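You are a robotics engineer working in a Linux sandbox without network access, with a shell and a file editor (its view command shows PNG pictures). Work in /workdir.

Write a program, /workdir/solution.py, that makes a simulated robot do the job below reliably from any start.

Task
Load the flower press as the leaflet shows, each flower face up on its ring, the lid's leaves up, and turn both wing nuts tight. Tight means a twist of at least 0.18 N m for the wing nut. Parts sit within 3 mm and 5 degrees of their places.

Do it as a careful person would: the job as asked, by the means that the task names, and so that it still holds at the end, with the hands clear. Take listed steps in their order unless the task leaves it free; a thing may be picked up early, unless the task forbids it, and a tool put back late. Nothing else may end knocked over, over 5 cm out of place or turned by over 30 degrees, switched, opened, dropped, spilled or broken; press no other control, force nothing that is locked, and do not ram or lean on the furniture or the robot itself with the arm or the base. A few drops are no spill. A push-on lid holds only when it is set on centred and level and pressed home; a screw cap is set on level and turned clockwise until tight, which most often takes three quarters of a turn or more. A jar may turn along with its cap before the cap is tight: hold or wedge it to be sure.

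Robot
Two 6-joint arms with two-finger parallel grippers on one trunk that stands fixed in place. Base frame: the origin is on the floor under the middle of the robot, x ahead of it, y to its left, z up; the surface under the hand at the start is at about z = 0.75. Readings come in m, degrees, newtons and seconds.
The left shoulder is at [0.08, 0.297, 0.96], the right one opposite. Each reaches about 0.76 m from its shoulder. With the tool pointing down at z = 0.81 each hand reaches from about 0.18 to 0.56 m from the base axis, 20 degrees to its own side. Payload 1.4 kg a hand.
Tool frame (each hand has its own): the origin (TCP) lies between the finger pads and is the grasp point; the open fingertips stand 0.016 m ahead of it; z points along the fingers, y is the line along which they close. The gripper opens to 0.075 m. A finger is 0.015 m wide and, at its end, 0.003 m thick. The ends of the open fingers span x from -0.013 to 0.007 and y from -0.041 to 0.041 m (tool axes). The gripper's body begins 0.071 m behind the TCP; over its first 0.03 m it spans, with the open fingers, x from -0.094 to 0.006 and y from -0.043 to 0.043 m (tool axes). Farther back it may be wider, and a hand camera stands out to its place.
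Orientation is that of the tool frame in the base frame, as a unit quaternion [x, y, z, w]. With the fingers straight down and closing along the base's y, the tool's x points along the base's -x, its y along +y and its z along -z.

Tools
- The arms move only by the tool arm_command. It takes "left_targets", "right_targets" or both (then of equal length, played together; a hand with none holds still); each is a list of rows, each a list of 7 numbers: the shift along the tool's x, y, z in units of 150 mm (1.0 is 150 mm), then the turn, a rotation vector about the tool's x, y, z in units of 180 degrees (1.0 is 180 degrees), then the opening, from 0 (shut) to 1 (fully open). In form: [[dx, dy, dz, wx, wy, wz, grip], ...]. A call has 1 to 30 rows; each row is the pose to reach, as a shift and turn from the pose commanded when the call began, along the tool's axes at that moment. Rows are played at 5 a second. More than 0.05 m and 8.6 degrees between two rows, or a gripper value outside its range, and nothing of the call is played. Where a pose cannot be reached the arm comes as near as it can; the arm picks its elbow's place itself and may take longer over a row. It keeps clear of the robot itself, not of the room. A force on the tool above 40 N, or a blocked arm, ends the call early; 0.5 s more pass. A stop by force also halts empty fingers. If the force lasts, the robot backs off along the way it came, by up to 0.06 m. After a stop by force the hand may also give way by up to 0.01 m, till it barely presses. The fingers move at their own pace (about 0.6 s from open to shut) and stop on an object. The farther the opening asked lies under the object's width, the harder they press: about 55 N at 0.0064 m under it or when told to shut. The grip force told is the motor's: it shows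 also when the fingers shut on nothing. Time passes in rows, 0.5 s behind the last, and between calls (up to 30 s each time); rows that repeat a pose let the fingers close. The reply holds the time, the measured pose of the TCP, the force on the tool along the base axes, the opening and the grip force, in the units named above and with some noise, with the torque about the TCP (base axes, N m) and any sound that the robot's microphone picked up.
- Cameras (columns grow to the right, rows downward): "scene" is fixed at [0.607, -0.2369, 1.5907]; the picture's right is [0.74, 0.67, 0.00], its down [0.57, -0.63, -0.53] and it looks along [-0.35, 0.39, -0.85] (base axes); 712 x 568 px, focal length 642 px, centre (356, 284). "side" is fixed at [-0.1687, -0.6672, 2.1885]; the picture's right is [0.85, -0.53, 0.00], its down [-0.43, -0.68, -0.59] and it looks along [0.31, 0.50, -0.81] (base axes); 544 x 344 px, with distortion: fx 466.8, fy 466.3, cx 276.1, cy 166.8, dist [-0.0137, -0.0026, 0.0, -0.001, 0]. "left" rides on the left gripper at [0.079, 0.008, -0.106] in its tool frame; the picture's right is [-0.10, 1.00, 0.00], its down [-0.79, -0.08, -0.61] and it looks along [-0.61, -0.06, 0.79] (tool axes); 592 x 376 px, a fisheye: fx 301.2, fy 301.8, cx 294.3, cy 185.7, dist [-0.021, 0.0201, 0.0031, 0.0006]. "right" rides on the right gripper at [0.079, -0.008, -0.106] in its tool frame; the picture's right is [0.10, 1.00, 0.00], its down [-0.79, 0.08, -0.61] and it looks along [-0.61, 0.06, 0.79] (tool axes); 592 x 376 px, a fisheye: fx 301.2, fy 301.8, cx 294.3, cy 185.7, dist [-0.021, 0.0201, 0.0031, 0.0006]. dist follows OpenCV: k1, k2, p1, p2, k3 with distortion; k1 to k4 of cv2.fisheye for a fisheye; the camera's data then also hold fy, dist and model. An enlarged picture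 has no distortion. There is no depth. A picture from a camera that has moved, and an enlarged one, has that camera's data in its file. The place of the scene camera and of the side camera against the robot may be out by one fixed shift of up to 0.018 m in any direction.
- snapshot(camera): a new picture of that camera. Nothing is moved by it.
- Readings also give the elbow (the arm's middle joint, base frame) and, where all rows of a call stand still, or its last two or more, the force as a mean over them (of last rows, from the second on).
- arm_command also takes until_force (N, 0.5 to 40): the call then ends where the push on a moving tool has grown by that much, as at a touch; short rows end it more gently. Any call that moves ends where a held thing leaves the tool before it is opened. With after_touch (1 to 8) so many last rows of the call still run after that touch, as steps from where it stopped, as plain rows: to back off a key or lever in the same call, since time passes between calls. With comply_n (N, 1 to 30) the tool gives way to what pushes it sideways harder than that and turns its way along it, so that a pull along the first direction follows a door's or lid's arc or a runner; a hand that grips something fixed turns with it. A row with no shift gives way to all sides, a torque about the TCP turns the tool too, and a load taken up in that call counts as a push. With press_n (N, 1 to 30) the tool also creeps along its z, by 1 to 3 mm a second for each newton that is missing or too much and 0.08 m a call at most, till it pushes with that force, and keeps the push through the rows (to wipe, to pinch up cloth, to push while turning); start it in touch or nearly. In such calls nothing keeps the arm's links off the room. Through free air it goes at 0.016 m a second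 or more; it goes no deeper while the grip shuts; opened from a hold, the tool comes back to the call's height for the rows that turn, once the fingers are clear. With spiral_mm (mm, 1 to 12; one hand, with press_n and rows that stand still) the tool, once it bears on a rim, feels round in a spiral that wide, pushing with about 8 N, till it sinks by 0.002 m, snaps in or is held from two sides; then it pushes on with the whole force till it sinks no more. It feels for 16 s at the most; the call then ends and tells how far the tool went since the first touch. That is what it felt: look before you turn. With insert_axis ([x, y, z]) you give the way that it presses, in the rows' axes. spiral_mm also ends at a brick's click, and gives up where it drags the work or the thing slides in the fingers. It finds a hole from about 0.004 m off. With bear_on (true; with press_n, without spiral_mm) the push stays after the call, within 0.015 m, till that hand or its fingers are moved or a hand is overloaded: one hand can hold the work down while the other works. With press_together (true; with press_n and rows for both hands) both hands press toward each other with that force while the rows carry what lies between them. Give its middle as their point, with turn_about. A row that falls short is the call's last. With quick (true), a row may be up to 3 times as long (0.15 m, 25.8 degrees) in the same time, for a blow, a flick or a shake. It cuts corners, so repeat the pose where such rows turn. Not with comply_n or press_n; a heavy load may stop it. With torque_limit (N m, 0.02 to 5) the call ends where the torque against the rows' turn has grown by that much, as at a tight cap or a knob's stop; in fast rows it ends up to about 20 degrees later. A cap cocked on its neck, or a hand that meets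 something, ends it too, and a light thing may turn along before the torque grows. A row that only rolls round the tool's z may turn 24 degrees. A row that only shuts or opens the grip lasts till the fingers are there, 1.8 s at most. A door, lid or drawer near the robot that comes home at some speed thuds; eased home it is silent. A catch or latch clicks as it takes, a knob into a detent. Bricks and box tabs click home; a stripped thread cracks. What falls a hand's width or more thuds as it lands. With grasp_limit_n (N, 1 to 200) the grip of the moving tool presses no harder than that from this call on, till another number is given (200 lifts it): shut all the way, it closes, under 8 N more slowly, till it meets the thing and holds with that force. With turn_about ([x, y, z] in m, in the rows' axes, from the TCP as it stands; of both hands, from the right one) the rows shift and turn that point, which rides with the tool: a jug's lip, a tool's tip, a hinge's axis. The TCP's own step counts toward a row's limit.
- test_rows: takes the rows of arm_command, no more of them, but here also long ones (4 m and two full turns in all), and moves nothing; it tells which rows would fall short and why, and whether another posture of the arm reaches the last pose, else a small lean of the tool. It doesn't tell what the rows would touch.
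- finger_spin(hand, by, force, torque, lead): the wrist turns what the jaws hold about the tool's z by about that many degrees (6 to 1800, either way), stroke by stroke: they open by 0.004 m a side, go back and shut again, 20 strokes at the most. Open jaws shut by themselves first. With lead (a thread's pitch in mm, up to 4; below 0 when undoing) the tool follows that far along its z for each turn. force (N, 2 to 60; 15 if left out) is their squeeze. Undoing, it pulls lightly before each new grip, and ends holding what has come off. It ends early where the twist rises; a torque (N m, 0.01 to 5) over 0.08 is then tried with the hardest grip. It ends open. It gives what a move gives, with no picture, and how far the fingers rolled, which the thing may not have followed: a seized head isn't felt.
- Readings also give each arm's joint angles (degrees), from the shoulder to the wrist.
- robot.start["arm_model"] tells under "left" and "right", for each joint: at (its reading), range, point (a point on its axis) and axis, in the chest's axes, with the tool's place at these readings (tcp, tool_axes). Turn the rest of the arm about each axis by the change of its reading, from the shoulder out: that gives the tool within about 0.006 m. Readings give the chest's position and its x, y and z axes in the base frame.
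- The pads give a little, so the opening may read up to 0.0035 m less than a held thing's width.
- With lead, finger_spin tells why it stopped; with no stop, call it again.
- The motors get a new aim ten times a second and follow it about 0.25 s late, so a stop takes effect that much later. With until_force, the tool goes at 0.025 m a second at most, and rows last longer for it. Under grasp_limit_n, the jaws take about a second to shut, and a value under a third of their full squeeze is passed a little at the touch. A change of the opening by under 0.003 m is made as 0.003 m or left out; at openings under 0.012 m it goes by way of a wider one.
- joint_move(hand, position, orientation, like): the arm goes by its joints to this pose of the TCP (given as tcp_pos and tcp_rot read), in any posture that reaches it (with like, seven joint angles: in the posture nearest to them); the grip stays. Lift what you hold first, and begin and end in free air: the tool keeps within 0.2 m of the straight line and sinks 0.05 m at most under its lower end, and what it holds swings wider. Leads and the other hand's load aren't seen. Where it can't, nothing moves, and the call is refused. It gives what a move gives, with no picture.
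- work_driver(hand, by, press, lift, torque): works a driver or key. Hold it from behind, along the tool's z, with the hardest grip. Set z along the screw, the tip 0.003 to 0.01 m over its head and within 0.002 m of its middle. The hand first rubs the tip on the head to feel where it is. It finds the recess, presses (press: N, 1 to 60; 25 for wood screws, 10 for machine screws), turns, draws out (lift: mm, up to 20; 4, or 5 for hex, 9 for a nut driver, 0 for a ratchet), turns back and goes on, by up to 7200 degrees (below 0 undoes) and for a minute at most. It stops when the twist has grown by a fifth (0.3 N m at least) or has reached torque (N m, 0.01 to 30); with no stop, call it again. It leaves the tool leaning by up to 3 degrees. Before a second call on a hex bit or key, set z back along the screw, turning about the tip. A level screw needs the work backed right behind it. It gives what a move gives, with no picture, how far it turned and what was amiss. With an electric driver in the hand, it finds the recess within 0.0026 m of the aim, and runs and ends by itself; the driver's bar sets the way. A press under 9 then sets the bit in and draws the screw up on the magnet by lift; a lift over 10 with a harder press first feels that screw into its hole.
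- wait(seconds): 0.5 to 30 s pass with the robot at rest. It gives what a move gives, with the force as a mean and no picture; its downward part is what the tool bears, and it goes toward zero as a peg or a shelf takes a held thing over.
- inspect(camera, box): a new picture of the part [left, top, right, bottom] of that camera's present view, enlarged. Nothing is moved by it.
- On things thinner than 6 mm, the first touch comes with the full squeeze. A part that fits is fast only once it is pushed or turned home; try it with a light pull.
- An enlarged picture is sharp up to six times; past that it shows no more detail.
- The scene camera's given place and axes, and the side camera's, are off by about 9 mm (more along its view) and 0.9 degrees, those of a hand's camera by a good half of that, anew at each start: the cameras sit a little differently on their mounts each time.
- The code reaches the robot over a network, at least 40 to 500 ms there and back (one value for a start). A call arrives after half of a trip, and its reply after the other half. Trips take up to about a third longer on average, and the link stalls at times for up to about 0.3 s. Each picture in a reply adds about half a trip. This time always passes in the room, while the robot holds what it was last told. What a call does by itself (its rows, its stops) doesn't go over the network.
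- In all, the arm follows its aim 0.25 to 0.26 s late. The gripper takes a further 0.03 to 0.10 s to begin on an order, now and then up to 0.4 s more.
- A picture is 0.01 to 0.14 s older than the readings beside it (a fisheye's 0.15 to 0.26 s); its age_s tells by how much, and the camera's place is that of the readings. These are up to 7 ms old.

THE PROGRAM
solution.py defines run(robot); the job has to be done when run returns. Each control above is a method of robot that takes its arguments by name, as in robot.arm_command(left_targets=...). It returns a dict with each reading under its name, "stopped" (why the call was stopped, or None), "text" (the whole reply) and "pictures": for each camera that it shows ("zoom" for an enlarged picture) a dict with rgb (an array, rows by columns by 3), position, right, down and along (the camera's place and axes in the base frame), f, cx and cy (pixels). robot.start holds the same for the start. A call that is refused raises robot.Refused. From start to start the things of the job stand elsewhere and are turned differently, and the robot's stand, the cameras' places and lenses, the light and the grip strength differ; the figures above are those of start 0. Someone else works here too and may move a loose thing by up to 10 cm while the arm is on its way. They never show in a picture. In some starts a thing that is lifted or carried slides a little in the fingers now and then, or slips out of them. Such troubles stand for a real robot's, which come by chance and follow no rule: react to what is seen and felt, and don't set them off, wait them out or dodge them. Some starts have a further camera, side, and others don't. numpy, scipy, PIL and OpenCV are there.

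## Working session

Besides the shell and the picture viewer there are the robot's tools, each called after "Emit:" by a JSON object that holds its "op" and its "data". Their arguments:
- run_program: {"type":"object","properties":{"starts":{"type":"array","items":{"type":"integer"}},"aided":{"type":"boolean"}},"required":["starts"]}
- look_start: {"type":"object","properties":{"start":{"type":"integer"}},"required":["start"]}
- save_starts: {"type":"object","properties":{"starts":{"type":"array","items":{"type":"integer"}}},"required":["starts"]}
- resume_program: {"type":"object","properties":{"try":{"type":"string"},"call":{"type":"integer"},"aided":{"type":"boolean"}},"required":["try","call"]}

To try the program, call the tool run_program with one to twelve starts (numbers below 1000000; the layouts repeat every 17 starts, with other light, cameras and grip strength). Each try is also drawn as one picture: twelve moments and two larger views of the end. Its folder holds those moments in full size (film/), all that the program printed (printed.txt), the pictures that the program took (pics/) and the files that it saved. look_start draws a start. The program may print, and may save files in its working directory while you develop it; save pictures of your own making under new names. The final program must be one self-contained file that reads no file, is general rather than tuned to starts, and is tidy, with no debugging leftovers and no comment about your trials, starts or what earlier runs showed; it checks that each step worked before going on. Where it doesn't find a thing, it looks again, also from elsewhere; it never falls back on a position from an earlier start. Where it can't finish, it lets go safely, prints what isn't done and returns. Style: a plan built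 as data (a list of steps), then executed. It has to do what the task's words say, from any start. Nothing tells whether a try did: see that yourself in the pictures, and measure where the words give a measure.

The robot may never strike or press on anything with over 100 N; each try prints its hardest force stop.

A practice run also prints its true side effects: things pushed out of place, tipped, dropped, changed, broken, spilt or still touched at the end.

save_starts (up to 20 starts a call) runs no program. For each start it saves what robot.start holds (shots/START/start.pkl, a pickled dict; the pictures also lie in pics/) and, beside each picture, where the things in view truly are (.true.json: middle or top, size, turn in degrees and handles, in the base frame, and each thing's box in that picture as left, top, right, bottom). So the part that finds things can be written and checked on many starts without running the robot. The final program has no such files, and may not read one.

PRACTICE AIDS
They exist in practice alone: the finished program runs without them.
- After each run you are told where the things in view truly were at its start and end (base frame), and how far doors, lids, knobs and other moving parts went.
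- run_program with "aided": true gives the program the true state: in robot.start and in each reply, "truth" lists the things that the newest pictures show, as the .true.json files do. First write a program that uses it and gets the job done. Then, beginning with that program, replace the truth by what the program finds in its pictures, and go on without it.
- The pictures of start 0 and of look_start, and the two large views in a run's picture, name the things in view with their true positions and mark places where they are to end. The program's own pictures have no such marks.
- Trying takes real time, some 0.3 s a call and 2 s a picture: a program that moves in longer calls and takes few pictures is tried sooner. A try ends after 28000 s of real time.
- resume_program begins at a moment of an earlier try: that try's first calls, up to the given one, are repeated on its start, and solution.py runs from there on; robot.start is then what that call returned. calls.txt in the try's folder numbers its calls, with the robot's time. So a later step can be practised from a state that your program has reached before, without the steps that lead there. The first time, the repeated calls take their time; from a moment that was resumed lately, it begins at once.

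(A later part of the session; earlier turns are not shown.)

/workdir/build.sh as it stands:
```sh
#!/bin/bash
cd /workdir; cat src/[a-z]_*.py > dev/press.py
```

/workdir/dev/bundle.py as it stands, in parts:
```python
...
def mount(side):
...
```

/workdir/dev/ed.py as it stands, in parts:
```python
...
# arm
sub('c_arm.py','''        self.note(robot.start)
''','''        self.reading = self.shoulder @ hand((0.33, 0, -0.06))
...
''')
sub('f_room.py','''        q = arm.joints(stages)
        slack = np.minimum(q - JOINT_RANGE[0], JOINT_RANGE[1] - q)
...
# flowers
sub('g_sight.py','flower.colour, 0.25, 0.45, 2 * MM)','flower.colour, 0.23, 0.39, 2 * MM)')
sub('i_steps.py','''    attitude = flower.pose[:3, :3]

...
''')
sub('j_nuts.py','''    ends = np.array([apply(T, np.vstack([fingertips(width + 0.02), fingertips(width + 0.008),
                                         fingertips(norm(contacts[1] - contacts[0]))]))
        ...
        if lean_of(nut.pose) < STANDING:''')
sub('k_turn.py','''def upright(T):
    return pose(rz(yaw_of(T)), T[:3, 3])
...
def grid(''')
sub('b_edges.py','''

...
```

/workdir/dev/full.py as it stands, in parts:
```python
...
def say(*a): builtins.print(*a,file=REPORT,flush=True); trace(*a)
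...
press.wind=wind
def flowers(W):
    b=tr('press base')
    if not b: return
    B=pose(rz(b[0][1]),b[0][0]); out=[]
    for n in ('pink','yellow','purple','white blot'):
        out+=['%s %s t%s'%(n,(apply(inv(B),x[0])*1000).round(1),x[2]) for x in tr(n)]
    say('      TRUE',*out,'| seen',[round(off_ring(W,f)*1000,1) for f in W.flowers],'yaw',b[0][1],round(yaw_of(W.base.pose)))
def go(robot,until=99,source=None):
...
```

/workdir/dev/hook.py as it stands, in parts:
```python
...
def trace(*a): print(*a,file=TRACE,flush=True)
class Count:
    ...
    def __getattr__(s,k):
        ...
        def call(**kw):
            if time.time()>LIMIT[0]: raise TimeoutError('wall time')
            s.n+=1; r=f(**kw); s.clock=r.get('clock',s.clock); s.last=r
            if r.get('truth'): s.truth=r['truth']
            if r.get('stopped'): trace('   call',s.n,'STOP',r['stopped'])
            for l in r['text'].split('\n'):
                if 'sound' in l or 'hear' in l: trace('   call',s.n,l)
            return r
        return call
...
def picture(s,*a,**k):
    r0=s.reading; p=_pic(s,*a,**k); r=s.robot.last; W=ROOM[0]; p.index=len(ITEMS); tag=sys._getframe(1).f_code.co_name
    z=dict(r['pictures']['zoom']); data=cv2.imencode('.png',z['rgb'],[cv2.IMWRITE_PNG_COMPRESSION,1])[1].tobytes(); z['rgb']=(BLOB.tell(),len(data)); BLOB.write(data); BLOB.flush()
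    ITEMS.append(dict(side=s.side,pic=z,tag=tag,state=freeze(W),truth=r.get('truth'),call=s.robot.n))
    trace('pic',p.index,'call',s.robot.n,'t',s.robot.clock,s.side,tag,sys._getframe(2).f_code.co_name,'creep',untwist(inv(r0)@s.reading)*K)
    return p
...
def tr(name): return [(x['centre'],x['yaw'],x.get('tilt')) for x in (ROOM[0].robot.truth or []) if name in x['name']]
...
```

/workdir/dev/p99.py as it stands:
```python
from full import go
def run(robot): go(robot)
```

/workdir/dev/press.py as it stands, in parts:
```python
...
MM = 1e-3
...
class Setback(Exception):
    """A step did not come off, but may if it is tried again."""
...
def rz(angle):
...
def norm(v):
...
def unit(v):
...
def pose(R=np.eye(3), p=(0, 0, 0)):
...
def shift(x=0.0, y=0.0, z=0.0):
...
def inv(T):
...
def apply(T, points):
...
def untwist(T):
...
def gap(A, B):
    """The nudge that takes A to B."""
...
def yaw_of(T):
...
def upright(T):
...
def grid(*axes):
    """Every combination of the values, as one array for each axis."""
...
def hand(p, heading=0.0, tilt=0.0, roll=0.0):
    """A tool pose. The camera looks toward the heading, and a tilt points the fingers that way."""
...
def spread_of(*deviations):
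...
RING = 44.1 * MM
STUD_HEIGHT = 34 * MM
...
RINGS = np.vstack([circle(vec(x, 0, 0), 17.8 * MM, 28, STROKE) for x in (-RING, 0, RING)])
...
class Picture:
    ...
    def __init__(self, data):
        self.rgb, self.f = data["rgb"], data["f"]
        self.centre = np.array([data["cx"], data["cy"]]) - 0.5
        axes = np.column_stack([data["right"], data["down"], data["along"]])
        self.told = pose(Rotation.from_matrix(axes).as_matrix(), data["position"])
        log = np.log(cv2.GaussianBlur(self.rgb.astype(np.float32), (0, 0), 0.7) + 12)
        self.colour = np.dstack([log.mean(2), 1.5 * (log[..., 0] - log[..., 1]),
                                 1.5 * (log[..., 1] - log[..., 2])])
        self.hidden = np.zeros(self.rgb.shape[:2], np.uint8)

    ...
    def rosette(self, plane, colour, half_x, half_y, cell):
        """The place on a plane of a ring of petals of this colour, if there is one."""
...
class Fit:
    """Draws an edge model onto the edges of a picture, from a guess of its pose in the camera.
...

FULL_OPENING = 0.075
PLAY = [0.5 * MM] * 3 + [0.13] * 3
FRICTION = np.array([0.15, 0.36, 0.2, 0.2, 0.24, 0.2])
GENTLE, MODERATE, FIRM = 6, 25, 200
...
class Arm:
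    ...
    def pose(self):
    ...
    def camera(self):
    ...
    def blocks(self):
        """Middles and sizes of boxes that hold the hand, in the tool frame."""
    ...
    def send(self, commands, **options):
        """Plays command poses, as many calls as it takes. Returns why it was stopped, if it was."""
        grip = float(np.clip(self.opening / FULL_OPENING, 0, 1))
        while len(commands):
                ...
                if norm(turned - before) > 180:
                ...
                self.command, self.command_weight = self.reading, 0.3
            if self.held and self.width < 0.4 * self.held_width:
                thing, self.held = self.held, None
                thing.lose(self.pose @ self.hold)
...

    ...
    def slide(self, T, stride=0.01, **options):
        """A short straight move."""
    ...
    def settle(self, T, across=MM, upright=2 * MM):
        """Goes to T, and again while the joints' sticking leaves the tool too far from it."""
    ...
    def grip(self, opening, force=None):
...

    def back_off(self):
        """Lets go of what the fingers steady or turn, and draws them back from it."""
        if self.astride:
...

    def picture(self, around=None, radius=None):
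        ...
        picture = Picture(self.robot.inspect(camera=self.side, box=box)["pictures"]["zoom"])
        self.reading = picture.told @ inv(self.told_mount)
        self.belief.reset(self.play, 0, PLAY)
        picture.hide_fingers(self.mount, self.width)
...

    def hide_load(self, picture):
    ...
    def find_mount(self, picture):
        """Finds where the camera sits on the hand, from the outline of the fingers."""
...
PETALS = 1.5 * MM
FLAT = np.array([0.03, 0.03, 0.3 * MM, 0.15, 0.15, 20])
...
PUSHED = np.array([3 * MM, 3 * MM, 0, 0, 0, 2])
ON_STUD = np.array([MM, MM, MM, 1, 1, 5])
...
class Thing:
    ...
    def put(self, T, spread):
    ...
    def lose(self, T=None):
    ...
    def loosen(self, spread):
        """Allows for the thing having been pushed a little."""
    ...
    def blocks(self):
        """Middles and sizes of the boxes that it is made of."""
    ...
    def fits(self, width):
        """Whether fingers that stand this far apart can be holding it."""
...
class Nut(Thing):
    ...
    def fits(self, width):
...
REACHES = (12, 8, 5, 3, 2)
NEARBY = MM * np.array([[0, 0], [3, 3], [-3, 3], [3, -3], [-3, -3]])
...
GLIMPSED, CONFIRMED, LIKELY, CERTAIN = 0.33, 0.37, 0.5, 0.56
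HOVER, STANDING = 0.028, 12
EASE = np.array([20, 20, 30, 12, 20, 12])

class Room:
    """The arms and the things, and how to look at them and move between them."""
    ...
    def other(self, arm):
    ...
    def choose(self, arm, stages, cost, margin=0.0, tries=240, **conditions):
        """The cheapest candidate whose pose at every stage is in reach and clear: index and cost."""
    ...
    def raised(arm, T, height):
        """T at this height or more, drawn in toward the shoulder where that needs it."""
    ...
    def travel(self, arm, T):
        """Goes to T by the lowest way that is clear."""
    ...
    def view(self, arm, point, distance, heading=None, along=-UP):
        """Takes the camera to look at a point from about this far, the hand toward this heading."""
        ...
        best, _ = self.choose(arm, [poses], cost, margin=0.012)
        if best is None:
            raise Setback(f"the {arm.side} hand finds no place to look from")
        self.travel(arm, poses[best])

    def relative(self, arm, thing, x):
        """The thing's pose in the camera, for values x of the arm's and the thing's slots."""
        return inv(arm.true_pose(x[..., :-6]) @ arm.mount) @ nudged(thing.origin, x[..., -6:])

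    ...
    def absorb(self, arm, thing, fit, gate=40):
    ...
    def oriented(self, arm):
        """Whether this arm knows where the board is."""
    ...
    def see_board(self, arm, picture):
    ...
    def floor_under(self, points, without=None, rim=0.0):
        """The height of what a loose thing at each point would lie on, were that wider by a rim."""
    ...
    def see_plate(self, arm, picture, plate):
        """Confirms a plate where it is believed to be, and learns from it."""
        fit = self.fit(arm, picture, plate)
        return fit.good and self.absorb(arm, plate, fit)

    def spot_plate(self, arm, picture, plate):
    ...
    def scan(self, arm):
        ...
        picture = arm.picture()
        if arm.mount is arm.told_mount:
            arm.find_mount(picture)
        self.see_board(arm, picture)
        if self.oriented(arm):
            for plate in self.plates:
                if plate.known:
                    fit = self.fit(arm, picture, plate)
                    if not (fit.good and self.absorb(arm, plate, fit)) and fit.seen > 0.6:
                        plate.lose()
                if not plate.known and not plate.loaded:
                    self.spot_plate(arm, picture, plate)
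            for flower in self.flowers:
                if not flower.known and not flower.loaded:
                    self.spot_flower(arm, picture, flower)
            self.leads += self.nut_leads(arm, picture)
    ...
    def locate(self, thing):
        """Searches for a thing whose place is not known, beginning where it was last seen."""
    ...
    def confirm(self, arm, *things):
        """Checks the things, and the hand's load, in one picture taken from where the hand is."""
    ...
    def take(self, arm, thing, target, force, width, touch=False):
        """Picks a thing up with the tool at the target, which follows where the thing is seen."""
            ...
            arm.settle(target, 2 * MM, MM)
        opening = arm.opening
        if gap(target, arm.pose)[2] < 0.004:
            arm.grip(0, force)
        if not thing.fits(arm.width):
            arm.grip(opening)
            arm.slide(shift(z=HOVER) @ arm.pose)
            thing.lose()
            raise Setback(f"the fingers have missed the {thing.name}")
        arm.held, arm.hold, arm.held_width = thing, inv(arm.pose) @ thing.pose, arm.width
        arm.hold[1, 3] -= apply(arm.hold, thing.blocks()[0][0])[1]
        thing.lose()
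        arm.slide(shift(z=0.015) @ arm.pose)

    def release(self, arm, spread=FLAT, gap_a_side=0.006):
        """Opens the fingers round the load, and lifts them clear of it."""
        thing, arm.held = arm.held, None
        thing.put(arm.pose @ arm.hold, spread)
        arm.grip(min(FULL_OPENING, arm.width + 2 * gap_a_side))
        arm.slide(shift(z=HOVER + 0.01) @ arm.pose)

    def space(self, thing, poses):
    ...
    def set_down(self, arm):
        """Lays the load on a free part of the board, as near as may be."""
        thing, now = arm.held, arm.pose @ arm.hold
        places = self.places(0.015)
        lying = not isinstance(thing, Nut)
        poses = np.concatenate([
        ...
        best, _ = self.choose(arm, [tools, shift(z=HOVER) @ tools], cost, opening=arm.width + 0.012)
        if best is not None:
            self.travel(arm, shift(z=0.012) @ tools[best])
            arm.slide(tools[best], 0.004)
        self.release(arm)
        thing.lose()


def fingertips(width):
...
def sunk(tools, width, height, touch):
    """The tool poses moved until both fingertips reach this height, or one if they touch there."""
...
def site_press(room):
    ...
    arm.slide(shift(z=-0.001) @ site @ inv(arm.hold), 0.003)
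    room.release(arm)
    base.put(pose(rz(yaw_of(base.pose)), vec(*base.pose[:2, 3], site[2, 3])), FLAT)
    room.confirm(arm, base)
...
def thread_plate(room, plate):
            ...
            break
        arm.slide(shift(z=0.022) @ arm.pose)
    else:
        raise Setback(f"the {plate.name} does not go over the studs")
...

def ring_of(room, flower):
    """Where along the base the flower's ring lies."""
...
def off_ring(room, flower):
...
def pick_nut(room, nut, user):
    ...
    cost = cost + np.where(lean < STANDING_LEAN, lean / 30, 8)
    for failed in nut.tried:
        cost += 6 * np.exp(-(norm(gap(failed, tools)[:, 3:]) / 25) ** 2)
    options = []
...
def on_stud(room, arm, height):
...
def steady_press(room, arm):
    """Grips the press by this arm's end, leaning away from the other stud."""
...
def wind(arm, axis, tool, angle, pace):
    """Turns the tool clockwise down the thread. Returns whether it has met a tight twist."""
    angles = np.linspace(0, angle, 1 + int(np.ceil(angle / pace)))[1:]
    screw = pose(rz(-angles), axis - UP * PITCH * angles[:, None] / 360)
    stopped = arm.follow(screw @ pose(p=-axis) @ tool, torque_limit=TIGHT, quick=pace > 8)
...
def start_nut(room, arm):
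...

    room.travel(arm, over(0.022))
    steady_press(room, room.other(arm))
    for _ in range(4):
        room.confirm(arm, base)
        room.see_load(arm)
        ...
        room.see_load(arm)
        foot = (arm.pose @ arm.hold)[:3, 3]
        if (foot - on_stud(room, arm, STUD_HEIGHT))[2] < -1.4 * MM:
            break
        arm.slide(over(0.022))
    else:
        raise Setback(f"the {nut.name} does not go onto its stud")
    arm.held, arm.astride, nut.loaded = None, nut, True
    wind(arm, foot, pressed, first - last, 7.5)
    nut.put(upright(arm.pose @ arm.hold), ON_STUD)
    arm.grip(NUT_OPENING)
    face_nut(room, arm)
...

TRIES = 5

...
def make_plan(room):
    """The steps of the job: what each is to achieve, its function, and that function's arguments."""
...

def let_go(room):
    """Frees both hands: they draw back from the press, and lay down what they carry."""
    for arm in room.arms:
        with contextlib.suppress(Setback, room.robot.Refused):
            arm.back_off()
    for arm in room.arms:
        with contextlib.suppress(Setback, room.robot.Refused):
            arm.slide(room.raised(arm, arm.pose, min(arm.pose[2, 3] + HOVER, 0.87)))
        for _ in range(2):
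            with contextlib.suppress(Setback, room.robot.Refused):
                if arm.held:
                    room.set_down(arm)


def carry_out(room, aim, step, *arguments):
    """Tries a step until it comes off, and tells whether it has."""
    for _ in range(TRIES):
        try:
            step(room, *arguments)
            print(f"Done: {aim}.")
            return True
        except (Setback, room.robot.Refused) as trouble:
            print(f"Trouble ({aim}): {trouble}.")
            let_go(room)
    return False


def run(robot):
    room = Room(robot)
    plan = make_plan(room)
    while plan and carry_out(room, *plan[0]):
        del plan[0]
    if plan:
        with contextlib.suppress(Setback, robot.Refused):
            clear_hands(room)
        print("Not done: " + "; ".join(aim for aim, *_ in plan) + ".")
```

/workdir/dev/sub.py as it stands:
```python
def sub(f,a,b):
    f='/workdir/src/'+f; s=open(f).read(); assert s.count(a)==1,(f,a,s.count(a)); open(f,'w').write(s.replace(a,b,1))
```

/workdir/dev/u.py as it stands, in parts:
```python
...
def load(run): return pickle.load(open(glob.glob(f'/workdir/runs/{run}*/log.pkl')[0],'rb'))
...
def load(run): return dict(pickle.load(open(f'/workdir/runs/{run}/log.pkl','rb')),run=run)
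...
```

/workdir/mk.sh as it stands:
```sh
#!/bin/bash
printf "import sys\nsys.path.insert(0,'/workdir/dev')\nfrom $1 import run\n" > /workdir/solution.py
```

```bash
cd /workdir/runs && for n in 51 52 58 64 65 66; do echo "== $n"; grep -a -B3 "Trouble.*\(lid\|base\) is not where" 033_start$n/trace.txt | cut -c1-170; done; echo; for n in 51 60; do grep -a -B4 "fallen short" 033_start$n/trace.txt | cut -c1-200; done; grep -a -B6 "Trouble.*lid does not sit" 033_start64/trace.txt | cut -c1-250;  grep -a -B6 "Trouble.*slipped" 033_start58/trace.txt | cut -c1-250; grep -a -h STOP 033*/trace.txt | sed 's/call [0-9]*//; s/[0-9.]\+/N/g' | sort | uniq -c
```

```text
== 51
pic 98 call 450 t 938.7 right confirm steady_press creep [-1.42  1.18  1.3   0.1   0.03 -0.2 ]
   fit base match 0.88 marked 0.81 seen 1.00 [ 2.27  2.35  0.58 -0.05 -0.39 -1.81]
   surprise 57.5 REJECTED
t 939 c 450 Trouble (turn both wing nuts tight): the base is not where it was. [51 min]
== 52
MARK 9 call 159
pic 39 call 161 t 338.2 left confirm take creep [ 0.11 -0.54  0.44 -0.05 -0.01 -0.04]
   fit lid match 0.61 marked 0.58 seen 0.97 [3.32 0.45 1.5  0.04 0.09 0.06]
t 338 c 161 Trouble (put on the lid, leaves up): the lid is not where it was. [9 min]
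== 58
pic 91 call 451 t 944.6 right confirm steady_press creep [ 0.3   0.84 -0.55  0.05 -0.04 -0.05]
   fit base match 0.84 marked 0.82 seen 1.00 [-1.46  1.76 -0.35 -0.54 -0.63 -1.47]
   surprise 46.2 REJECTED
t 945 c 451 Trouble (turn both wing nuts tight): the base is not where it was. [52 min]
== 64
pic 92 call 422 t 891.1 right confirm steady_press creep [ 0.25 -0.31 -1.06  0.04  0.16  0.03]
   fit base match 0.88 marked 0.76 seen 1.00 [ 1.07  3.68 -0.78 -0.02 -0.35 -1.46]
   surprise 55.8 REJECTED
t 891 c 422 Trouble (turn both wing nuts tight): the base is not where it was. [52 min]
== 65
pic 32 call 138 t 257.2 left confirm take creep [-0.84  0.26  0.84 -0.19  0.04 -0.1 ]
   fit lid match 0.97 marked 0.92 seen 0.81 [-1.6   4.94  2.82  0.31 -0.26  0.34]
   surprise 55.7 REJECTED
t 257 c 138 Trouble (put on the lid, leaves up): the lid is not where it was. [7 min]
== 66
pic 95 call 434 t 1125.4 right confirm steady_press creep [-0.09  0.57 -0.62  0.15 -0.09  0.05]
   fit base match 0.81 marked 0.79 seen 1.00 [ 1.47 -0.98 -0.79  0.57  0.64 -2.12]
   surprise 63.9 REJECTED
t 1125 c 434 Trouble (turn both wing nuts tight): the base is not where it was. [57 min]

   settle (0.0015,) [[0.5, 0.2, 0.9]] [ 0.34 -0.32  0.1 ] F [-0.2 -0.4  1.7]
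   settle (0.002,) [[0.1, 0.3, 0.3]] [-0.11 -0.4  -0.04] F [-0.3 -0.2  0.9]
pic 13 call 43 t 101.3 left see_load sl creep [ 0.25 -0.11  0.36 -0.16  0.02  0.01]
   load white pad w 53.4 [ 0.57  0.05  0.69 -0.46  0.02  0.31]
t 105 c 44 Trouble (put on the white pad, rings up): the left arm has fallen short of a pose. [3 min]
   settle (0.003,) [[0.5, 0.0, 0.7]] [ 0.16 -0.06  0.05] F [0.3 0.4 0.1]
pic 57 call 240 t 543.8 left spot_nut follow_leads creep [-0.74  0.44  1.05 -0.    0.03  0.01]
   nut score 0.76 match 0.75 seen 1.00 
   surprise 0.2 
t 557 c 242 Trouble (stand the right wing nut up): the right arm has fallen short of a pose. [16 min]
--
   settle (0.003,) [[-1.4, -0.7, -2.7], [1.5, 1.2, 2.8], [-0.0, 2.0, 0.6]] [ 0.22 -0.4   0.3 ] F [ 1.  -0.6 -0.3]
pic 60 call 262 t 600.8 left spot_nut follow_leads creep [-0.64  0.43  0.95 -0.06 -0.1   0.03]
   nut score 0.74 match 0.85 seen 1.00 
   surprise 0.8 
t 613 c 264 Trouble (stand the right wing nut up): the right arm has fallen short of a pose. [18 min]
   fit lid match 1.00 marked 1.00 seen 0.84 [ 0.16  0.81  1.36  0.04  0.29 -0.07]
   surprise 4.5 
   settle (0.0015,) [[2.6, -1.5, 3.0], [-1.0, 0.7, -0.4]] [0.09 0.42 0.05] F [ 2.8  0.3 -1.5]
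   settle (0.002,) [[-0.3, -0.5, -1.7], [-0.5, -1.0, -0.1]] [ 0.18 -0.14 -0.18] F [-1.   0.2 -0.7]
   call 126 STOP stopped in row 4 (left hand): the held thing left the tool; the commanded pose is now the measured one
pic 34 call 127 t 257.7 left see_load sl creep [ 0.2  -0.16  0.24 -0.06  0.03 -0.07]
t 258 c 127 Trouble (put on the lid, leaves up): the lid does not sit well in the fingers. [7 min]
MARK 4 call 56
pic 17 call 59 t 134.9 right confirm take creep [-0.05  0.5  -0.35 -0.    0.1   0.03]
   surprise 0.0 
   settle (0.0015,) [[2.7, -0.1, 4.5], [-1.8, -0.6, -0.9], [0.8, 0.6, -0.1]] [-0.25 -0.11 -0.2 ] F [-1.4  0.2  0. ]
   settle (0.002,) [[0.0, -0.4, -1.5], [1.8, 0.9, 3.4], [0.1, -1.0, 2.2], [-0.7, 0.7, -0.1]] [-0.08  0.18 -0.2 ] F [ 1.   0.8 -0.3]
   call 69 STOP stopped in row 11 (right hand): the held thing left the tool; the commanded pose is now the measured one
t 156 c 70 Trouble (lay the pink flower on its ring): the pink flower has slipped out of the fingers. [4 min]
      1     STOP stopped in row N (left hand): the held thing left the tool; the commanded pose is now the measured one
     24     STOP stopped in row N (left hand): the torque grew by the amount asked; the commanded pose is now the measured one
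      2     STOP stopped in row N (right hand): the held thing left the tool; the commanded pose is now the measured one
     36     STOP stopped in row N (right hand): the torque grew by the amount asked; the commanded pose is now the measured one
```

```bash
cd /workdir && python - <<'E'
import sys; sys.path.insert(0,'dev')
from sub import sub
# one convention for the tool's reading
sub('b_edges.py','''        axes = np.column_stack([data["right"], data["down"], data["along"]])
        self.told = pose(Rotation.from_matrix(axes).as_matrix(), data["position"])
''','')
sub('c_arm.py','''        self.reading = picture.told @ inv(self.told_mount)
''','')
sub('c_arm.py','''            if self.held and self.width < 0.4 * self.held_width:
''','''            left = "left the tool" in (reply["stopped"] or "")
            if self.held and (left or self.width < 0.4 * self.held_width):
''')
sub('g_sight.py','''        """Confirms a plate where it is believed to be, and learns from it."""
        fit = self.fit(arm, picture, plate)
        return fit.good and self.absorb(arm, plate, fit)
''','''        """Confirms a plate where it is believed to be, or pushed a little from there."""
        for _ in range(2):
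            fit = self.fit(arm, picture, plate)
            if fit.good and self.absorb(arm, plate, fit):
                return True
            plate.loosen(2 * PUSHED)
        return False
''')
sub('g_sight.py','''        if arm.mount is arm.told_mount:
            arm.find_mount(picture)
        self.see_board(arm, picture)
        if self.oriented(arm):
''','''        if arm.mount is arm.told_mount:
            arm.find_mount(picture)
        arm.hide_load(picture)
        self.see_board(arm, picture)
        held = [arm.held for arm in self.arms]
        if self.oriented(arm):
''')
sub('g_sight.py','''                if not plate.known and not plate.loaded:
''','''                if not (plate.known or plate.loaded or plate in held):
''')
sub('g_sight.py','''                if not flower.known and not flower.loaded:
''','''                if not (flower.known or flower.loaded or flower in held):
''')
sub('h_hands.py','''        opening = arm.opening
        if gap(target, arm.pose)[2] < 0.004:
            arm.grip(0, force)
        if not thing.fits(arm.width):
            arm.grip(opening)
            arm.slide(shift(z=HOVER) @ arm.pose)
            thing.lose()
            raise Setback(f"the fingers have missed the {thing.name}")
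        arm.held, arm.hold, arm.held_width = thing, inv(arm.pose) @ thing.pose, arm.width
        arm.hold[1, 3] -= apply(arm.hold, thing.blocks()[0][0])[1]
        thing.lose()
        arm.slide(shift(z=0.015) @ arm.pose)

    def release(self, arm, spread=FLAT, gap_a_side=0.006):
        """Opens the fingers round the load, and lifts them clear of it."""
        thing, arm.held = arm.held, None
        thing.put(arm.pose @ arm.hold, spread)
        arm.grip(min(FULL_OPENING, arm.width + 2 * gap_a_side))
        arm.slide(shift(z=HOVER + 0.01) @ arm.pose)
''','''        if gap(target, arm.pose)[2] > 0.004:
            thing.lose()
            raise Setback(f"the fingers do not get down round the {thing.name}")
        arm.grasp(thing, force)
        arm.lift(0.015)
''')
sub('h_hands.py','''        thing, now = arm.held, arm.pose @ arm.hold
        places = self.places(0.015)
''','''        if arm.held is not self.base:
            with contextlib.suppress(Setback):
                self.locate(self.base)
        if not arm.held:
            return
        thing, now = arm.held, arm.pose @ arm.hold
        places = self.places(0.015)
''')
sub('h_hands.py','''        if best is not None:
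            self.travel(arm, shift(z=0.012) @ tools[best])
            arm.slide(tools[best], 0.004)
        self.release(arm)
        thing.lose()
''','''        if best is None:
            raise Setback(f"there is no place for the {thing.name}")
        self.travel(arm, shift(z=0.012) @ tools[best])
        arm.slide(tools[best], 0.004)
        arm.release()
        thing.lose()
''')
sub('c_arm.py','''    def back_off(self):
''','''    def lift(self, height):
        self.slide(shift(z=height) @ self.pose)

    def grasp(self, thing, force):
        """Closes the fingers on a thing that lies between them."""
        opening = self.opening
        self.grip(0, force)
        thing.lose()
        if not thing.fits(self.width):
            self.grip(opening)
            raise Setback(f"the fingers have missed the {thing.name}")
        self.held, self.hold, self.held_width = thing, inv(self.pose) @ thing.last_seen, self.width
        self.hold[1, 3] -= apply(self.hold, thing.blocks()[0][0])[1]

    def open_round(self, gap_a_side):
        """Opens the fingers round the load."""
        thing, self.held = self.held, None
        thing.put(self.pose @ self.hold, FLAT)
        self.grip(min(FULL_OPENING, self.width + 2 * gap_a_side))

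    def release(self):
        self.open_round(0.006)
        self.lift(HOVER + 0.01)

    def back_off(self):
''')
sub('c_arm.py','FULL_OPENING = 0.075\n','FULL_OPENING, HOVER = 0.075, 0.028\n')
sub('f_room.py','HOVER, STANDING = 0.028, 12\n','STANDING = 12\n')
import re
for f in ('i_steps.py','j_nuts.py'):
    s=open('src/'+f).read(); s=s.replace('room.release(arm)\n','arm.release()\n'); open('src/'+f,'w').write(s)
sub('i_steps.py',"        arm.slide(shift(z=0.022) @ arm.pose)\n","        arm.lift(0.022)\n")
s=open('src/i_steps.py').read(); i=s.index('def ring_of')
s=s[:i]+'''def seat_of(room, flower):
    """The pose that a flower has in the middle of its ring."""
    along = RING * (room.flowers.index(flower) - 1)
    return room.base.pose @ shift(along, 0, room.base.rise + flower.height)


def see_on_ring(room, arm, flower):
    """Looks closely at a laid flower. Returns its seat, found from the printed rings alone."""
    pad, seat = room.base.pose @ shift(z=room.base.rise), seat_of(room, flower)
    picture = arm.picture(seat[:3, 3], 0.055)
    rings = max((Fit(picture, lambda eye: RINGS, inv(arm.camera) @ pad @ shift(*offset),
                     spread_of(*[2 * MM] * 3, 0.3, 0.3, 1), REACHES) for offset in NEARBY),
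                key=lambda fit: fit.match)
    seat = rings.pose @ inv(pad) @ seat
    place = picture.rosette(seat @ shift(z=-PETALS), flower.colour, 0.034, 0.034, 0.4 * MM)
    if rings.match < 0.5 or place is None or norm(place) > 0.012:
        room.base.lose()
        flower.lose()
        raise Setback(f"the {flower.name} is not seen on its ring")
    flower.put(arm.camera @ seat @ pose(p=place), FLAT)
    return arm.camera @ seat


def centre_flower(room, arm, flower):
    """Lets the flower onto the pad, and slides it until it is seen in the middle of its ring."""
    for attempt in range(9):
        arm.open_round(0.004)
        seat = see_on_ring(room, arm, flower)
        if norm(gap(seat, flower.pose)[:2]) < (0.7 + 0.1 * attempt) * MM:
            return arm.lift(HOVER + 0.01)
        lowered = sunk(arm.pose[None], arm.width, seat[2, 3] - flower.height + 1.2 * MM, True)
        arm.settle(lowered[0], 2 * MM, 0.8 * MM)
        arm.grasp(flower, GENTLE)
        arm.settle(seat @ inv(arm.hold), 0.5 * MM, MM)
    arm.release()
    raise Setback(f"the {flower.name} does not stay in the middle of its ring")


def lay_flower(room, flower):
    """Lays a flower on its ring on the white pad."""
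    base, flower.loaded = room.base, False
    room.locate(base)
    room.locate(flower)
    flip = pose(rz(0 if flower.pose[:3, 0] @ base.pose[:3, 0] > 0 else 180))

    def over(height):
        return shift(z=height) @ seat_of(room, flower) @ flip

    underside = flower.pose[2, 3] - flower.height
    touch = underside - room.floor_under(flower.middle) < 0.004
    headings, tilts = grid(range(-180, 180, 15), range(-20, 41, 10))
    tools = sunk(hand(flower.middle, headings, tilts), flower.size[1],
                 underside - 0.5 * MM * (not touch), touch)
    placed = over(0.002) @ inv(flower.pose) @ tools
    options = []
    for arm in room.arms:
        best, total = room.choose(
            arm, [tools, shift(z=HOVER) @ tools, placed, shift(z=HOVER) @ placed],
            (tilts / 30) ** 2, -0.002, without=[flower, *room.arms], opening=0.044)
        options.append((total, arm, best))
    _, arm, best = min(options, key=lambda option: option[0])
    if best is None:
        flower.lose()
        raise Setback(f"neither hand can take the {flower.name}")
    room.take(arm, flower, tools[best], GENTLE, flower.size[1], touch)
    room.travel(arm, over(HOVER) @ inv(arm.hold))
    room.confirm(arm, base)
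    arm.settle(over(0.0025) @ inv(arm.hold), 0.8 * MM, 2.5 * MM)
    centre_flower(room, arm, flower)
    flower.loaded = True


def check_flowers(room):
    """Looks at all the flowers once more before they are covered, and lays strayed ones again."""
    base, arm = room.base, room.right
    room.locate(base)
    for flower in room.flowers:
        if not (flower.loaded and flower.known):
            lay_flower(room, flower)
    room.view(arm, base.middle, 0.2, yaw_of(base.pose) % 180 - 90)
    room.confirm(arm, base)
    for flower in room.flowers:
        flower.loaded = norm(gap(see_on_ring(room, arm, flower), flower.pose)[:2]) < 1.7 * MM
    if not all(flower.loaded for flower in room.flowers):
        raise Setback("a flower has strayed from its ring")
'''
open('src/i_steps.py','w').write(s)
# nuts
sub('j_nuts.py','''    for failed in nut.tried:
''','''    eyes = apply(shift(z=HOVER) @ tools, user.mount[:3, 3])
    sight = nut.middle + np.linspace(0.08, 0.6, 12)[:, None, None] * (eyes - nut.middle)
    cost += 5 * (sight[..., 2] < room.floor_under(sight) + 0.003).any(0)
    for failed in nut.tried:
''')
sub('k_turn.py','''    angles = np.linspace(0, angle, 1 + int(np.ceil(angle / pace)))[1:]
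''','''    angles = np.linspace(0, angle, 1 + int(np.ceil(abs(angle) / pace)))[1:]
''')
sub('k_turn.py','''        foot = (arm.pose @ arm.hold)[:3, 3]
        if (foot - on_stud(room, arm, STUD_HEIGHT))[2] < -1.4 * MM:
            break
        arm.slide(over(0.022))
    else:
        raise Setback(f"the {nut.name} does not go onto its stud")
    arm.held, arm.astride, nut.loaded = None, nut, True
    wind(arm, foot, pressed, first - last, 7.5)
    nut.put(upright(arm.pose @ arm.hold), ON_STUD)
''','''        if depth() > 1.4 * MM:
            foot = (arm.pose @ arm.hold)[:3, 3]
            arm.held, arm.astride, nut.loaded = None, nut, True
            wind(arm, foot, pressed, first - last, 7.5)
            if depth() > 1.9 * MM:
                break
            wind(arm, foot, pose(rz(last - first), foot) @ pose(p=-foot) @ pressed, last - first, 7.5)
            arm.held, arm.astride, nut.loaded = nut, None, False
        arm.slide(over(0.022))
    else:
        raise Setback(f"the {nut.name} does not go onto its stud")
    nut.put(upright(arm.pose @ arm.hold), ON_STUD)
''')
sub('k_turn.py','''    room.travel(arm, over(0.022))
    steady_press(room, room.other(arm))
    for _ in range(4):
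''','''    def depth():
        return on_stud(room, arm, STUD_HEIGHT)[2] - (arm.pose @ arm.hold)[2, 3]

    room.travel(arm, over(0.022))
    steady_press(room, room.other(arm))
    for _ in range(4):
''')
s=open('src/l_plan.py').read(); i=s.index('def let_go')
s=s[:i]+'''def let_go(room):
    """Frees both hands: they draw back from the press, and lay down what they carry."""
    for arm in room.arms:
        with contextlib.suppress(Setback, room.robot.Refused):
            arm.back_off()
    for arm in room.arms:
        with contextlib.suppress(Setback, room.robot.Refused):
            arm.slide(room.raised(arm, arm.pose, min(arm.pose[2, 3] + HOVER, 0.87)))
    for arm in room.arms:
        if arm.held:
            room.set_down(arm)


def carry_out(room, aim, step, *arguments):
    """Tries a step until it comes off, and tells whether it has."""
    for attempt in range(TRIES):
        try:
            if attempt:
                let_go(room)
            step(room, *arguments)
            print(f"Done: {aim}.")
            return True
        except (Setback, room.robot.Refused) as trouble:
            print(f"Trouble ({aim}): {trouble}.")
    return False


def run(robot):
    room = Room(robot)
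    plan = make_plan(room)
    while plan and carry_out(room, *plan[0]):
        del plan[0]
    if plan:
        carry_out(room, "let go safely", let_go)
        carry_out(room, "take the hands clear", clear_hands)
        print("Not done: " + "; ".join(aim for aim, *_ in plan) + ".")
'''
s=s.replace('TRIES = 5','TRIES = 6')
open('src/l_plan.py','w').write(s)
E
./build.sh; python -m pyflakes dev/press.py 2>&1 | head; grep -n "off_ring\|ring_of\|\.told\b" dev/*.py src/*.py | grep -v "^dev/press_\|^dev/t[0-9]\|^dev/p[0-9]" | head
```

```text
python3.13: No module named pyflakes
dev/full.py:22:    say('      TRUE',*out,'| seen',[round(off_ring(W,f)*1000,1) for f in W.flowers],'yaw',b[0][1],round(yaw_of(W.base.pose)))
dev/m2.py:12:            X0=inv(p.told@pose(rx(-a)@ry(b)))@T
dev/m2.py:17:            Tt=T@inv(X)@inv(inv(it['arms']['left']['T'])@p.told)
dev/m3.py:8:        o+=fmt(inv(T)@Picture(p).told)+' f%.1f c%.1f,%.1f '%(p['f'],p['cx'],p['cy'])
dev/m5.py:24:        pic=Picture(it['pic']); hide_fingers(pic,M,.075); Tr=pic.told@inv(mount('left'))
dev/m8.py:6:        a=it['arms']['left']; Tp=Picture(it['pic']).told@inv(mount('left'))
dev/m9.py:35:    Rw=rz(68)@rx(112); Rc=rx(-0)@(rot(np.radians([1,3.9,-3.5]))@pic.told[:3,:3]).T@Rw
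dev/vision.py:7:        s.told=pose(R,pic['position']); s.C=s.told; s.h,s.w=s.rgb.shape[:2]
```

```bash
cd /workdir && python - <<'E'
import sys; sys.path.insert(0,'dev')
from sub import sub
sub('k_turn.py','''wind(arm, foot, pose(rz(last - first), foot) @ pose(p=-foot) @ pressed, last - first, 7.5)''','''wind(arm, foot, arm.pose, last - first, 7.5)''')
s=open('dev/full.py').read()
s=s.replace("""'| seen',[round(off_ring(W,f)*1000,1) for f in W.flowers],'yaw'""","""'| yaw'""")
s=s.replace("def flowers(W):","""_ring=press.see_on_ring
def ring(W,a,f):
    seat=_ring(W,a,f); m=apply(inv(seat),f.pose[:3,3])[:2]*1000; w=tr('white blot'); t=tr(f.name.split()[0]); b=tr('press base'); true=''
    if w and t and b: true=(apply(inv(pose(rz(b[0][1]),w[0][0])),t[0][0])[:2]*1000-[RING*1000*(W.flowers.index(f)-1),0]).round(1)
    say('      ring',f.name[:4],a.side[0],'seen',m.round(1),'true',true,'seat vs base',(apply(inv(seat_of(W,f)),seat[:3,3])*1000).round(1),'tips %.1f'%((apply(a.pose,fingertips(a.width))[:,2].min()-seat[2,3])*1000+4),'view',(unit(apply(inv(seat),a.camera[:3,3]))[:2]).round(2)); return seat
press.see_on_ring=ring
def flowers(W):""")
open('dev/full.py','w').write(s)
s=open('dev/hook.py').read()
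s=s.replace("""            for l in r['text'].split('\\n'):
""","""            if 'out of reach' in r['text']: trace('   call',s.n,'SHORT',r['text'][:600])
            for l in r['text'].split('\\n'):
""")
s=s.replace(""",'creep',untwist(inv(r0)@s.reading)*K)""",")")
open('dev/hook.py','w').write(s)
open('dev/p41.py','w').write("from full import go\ndef run(robot): go(robot,8)\n")
E
./build.sh; ./mk.sh p41; cd dev; python -c "import full"; rm -f trace.txt blob.bin report.txt
```

```text
(no output)
```

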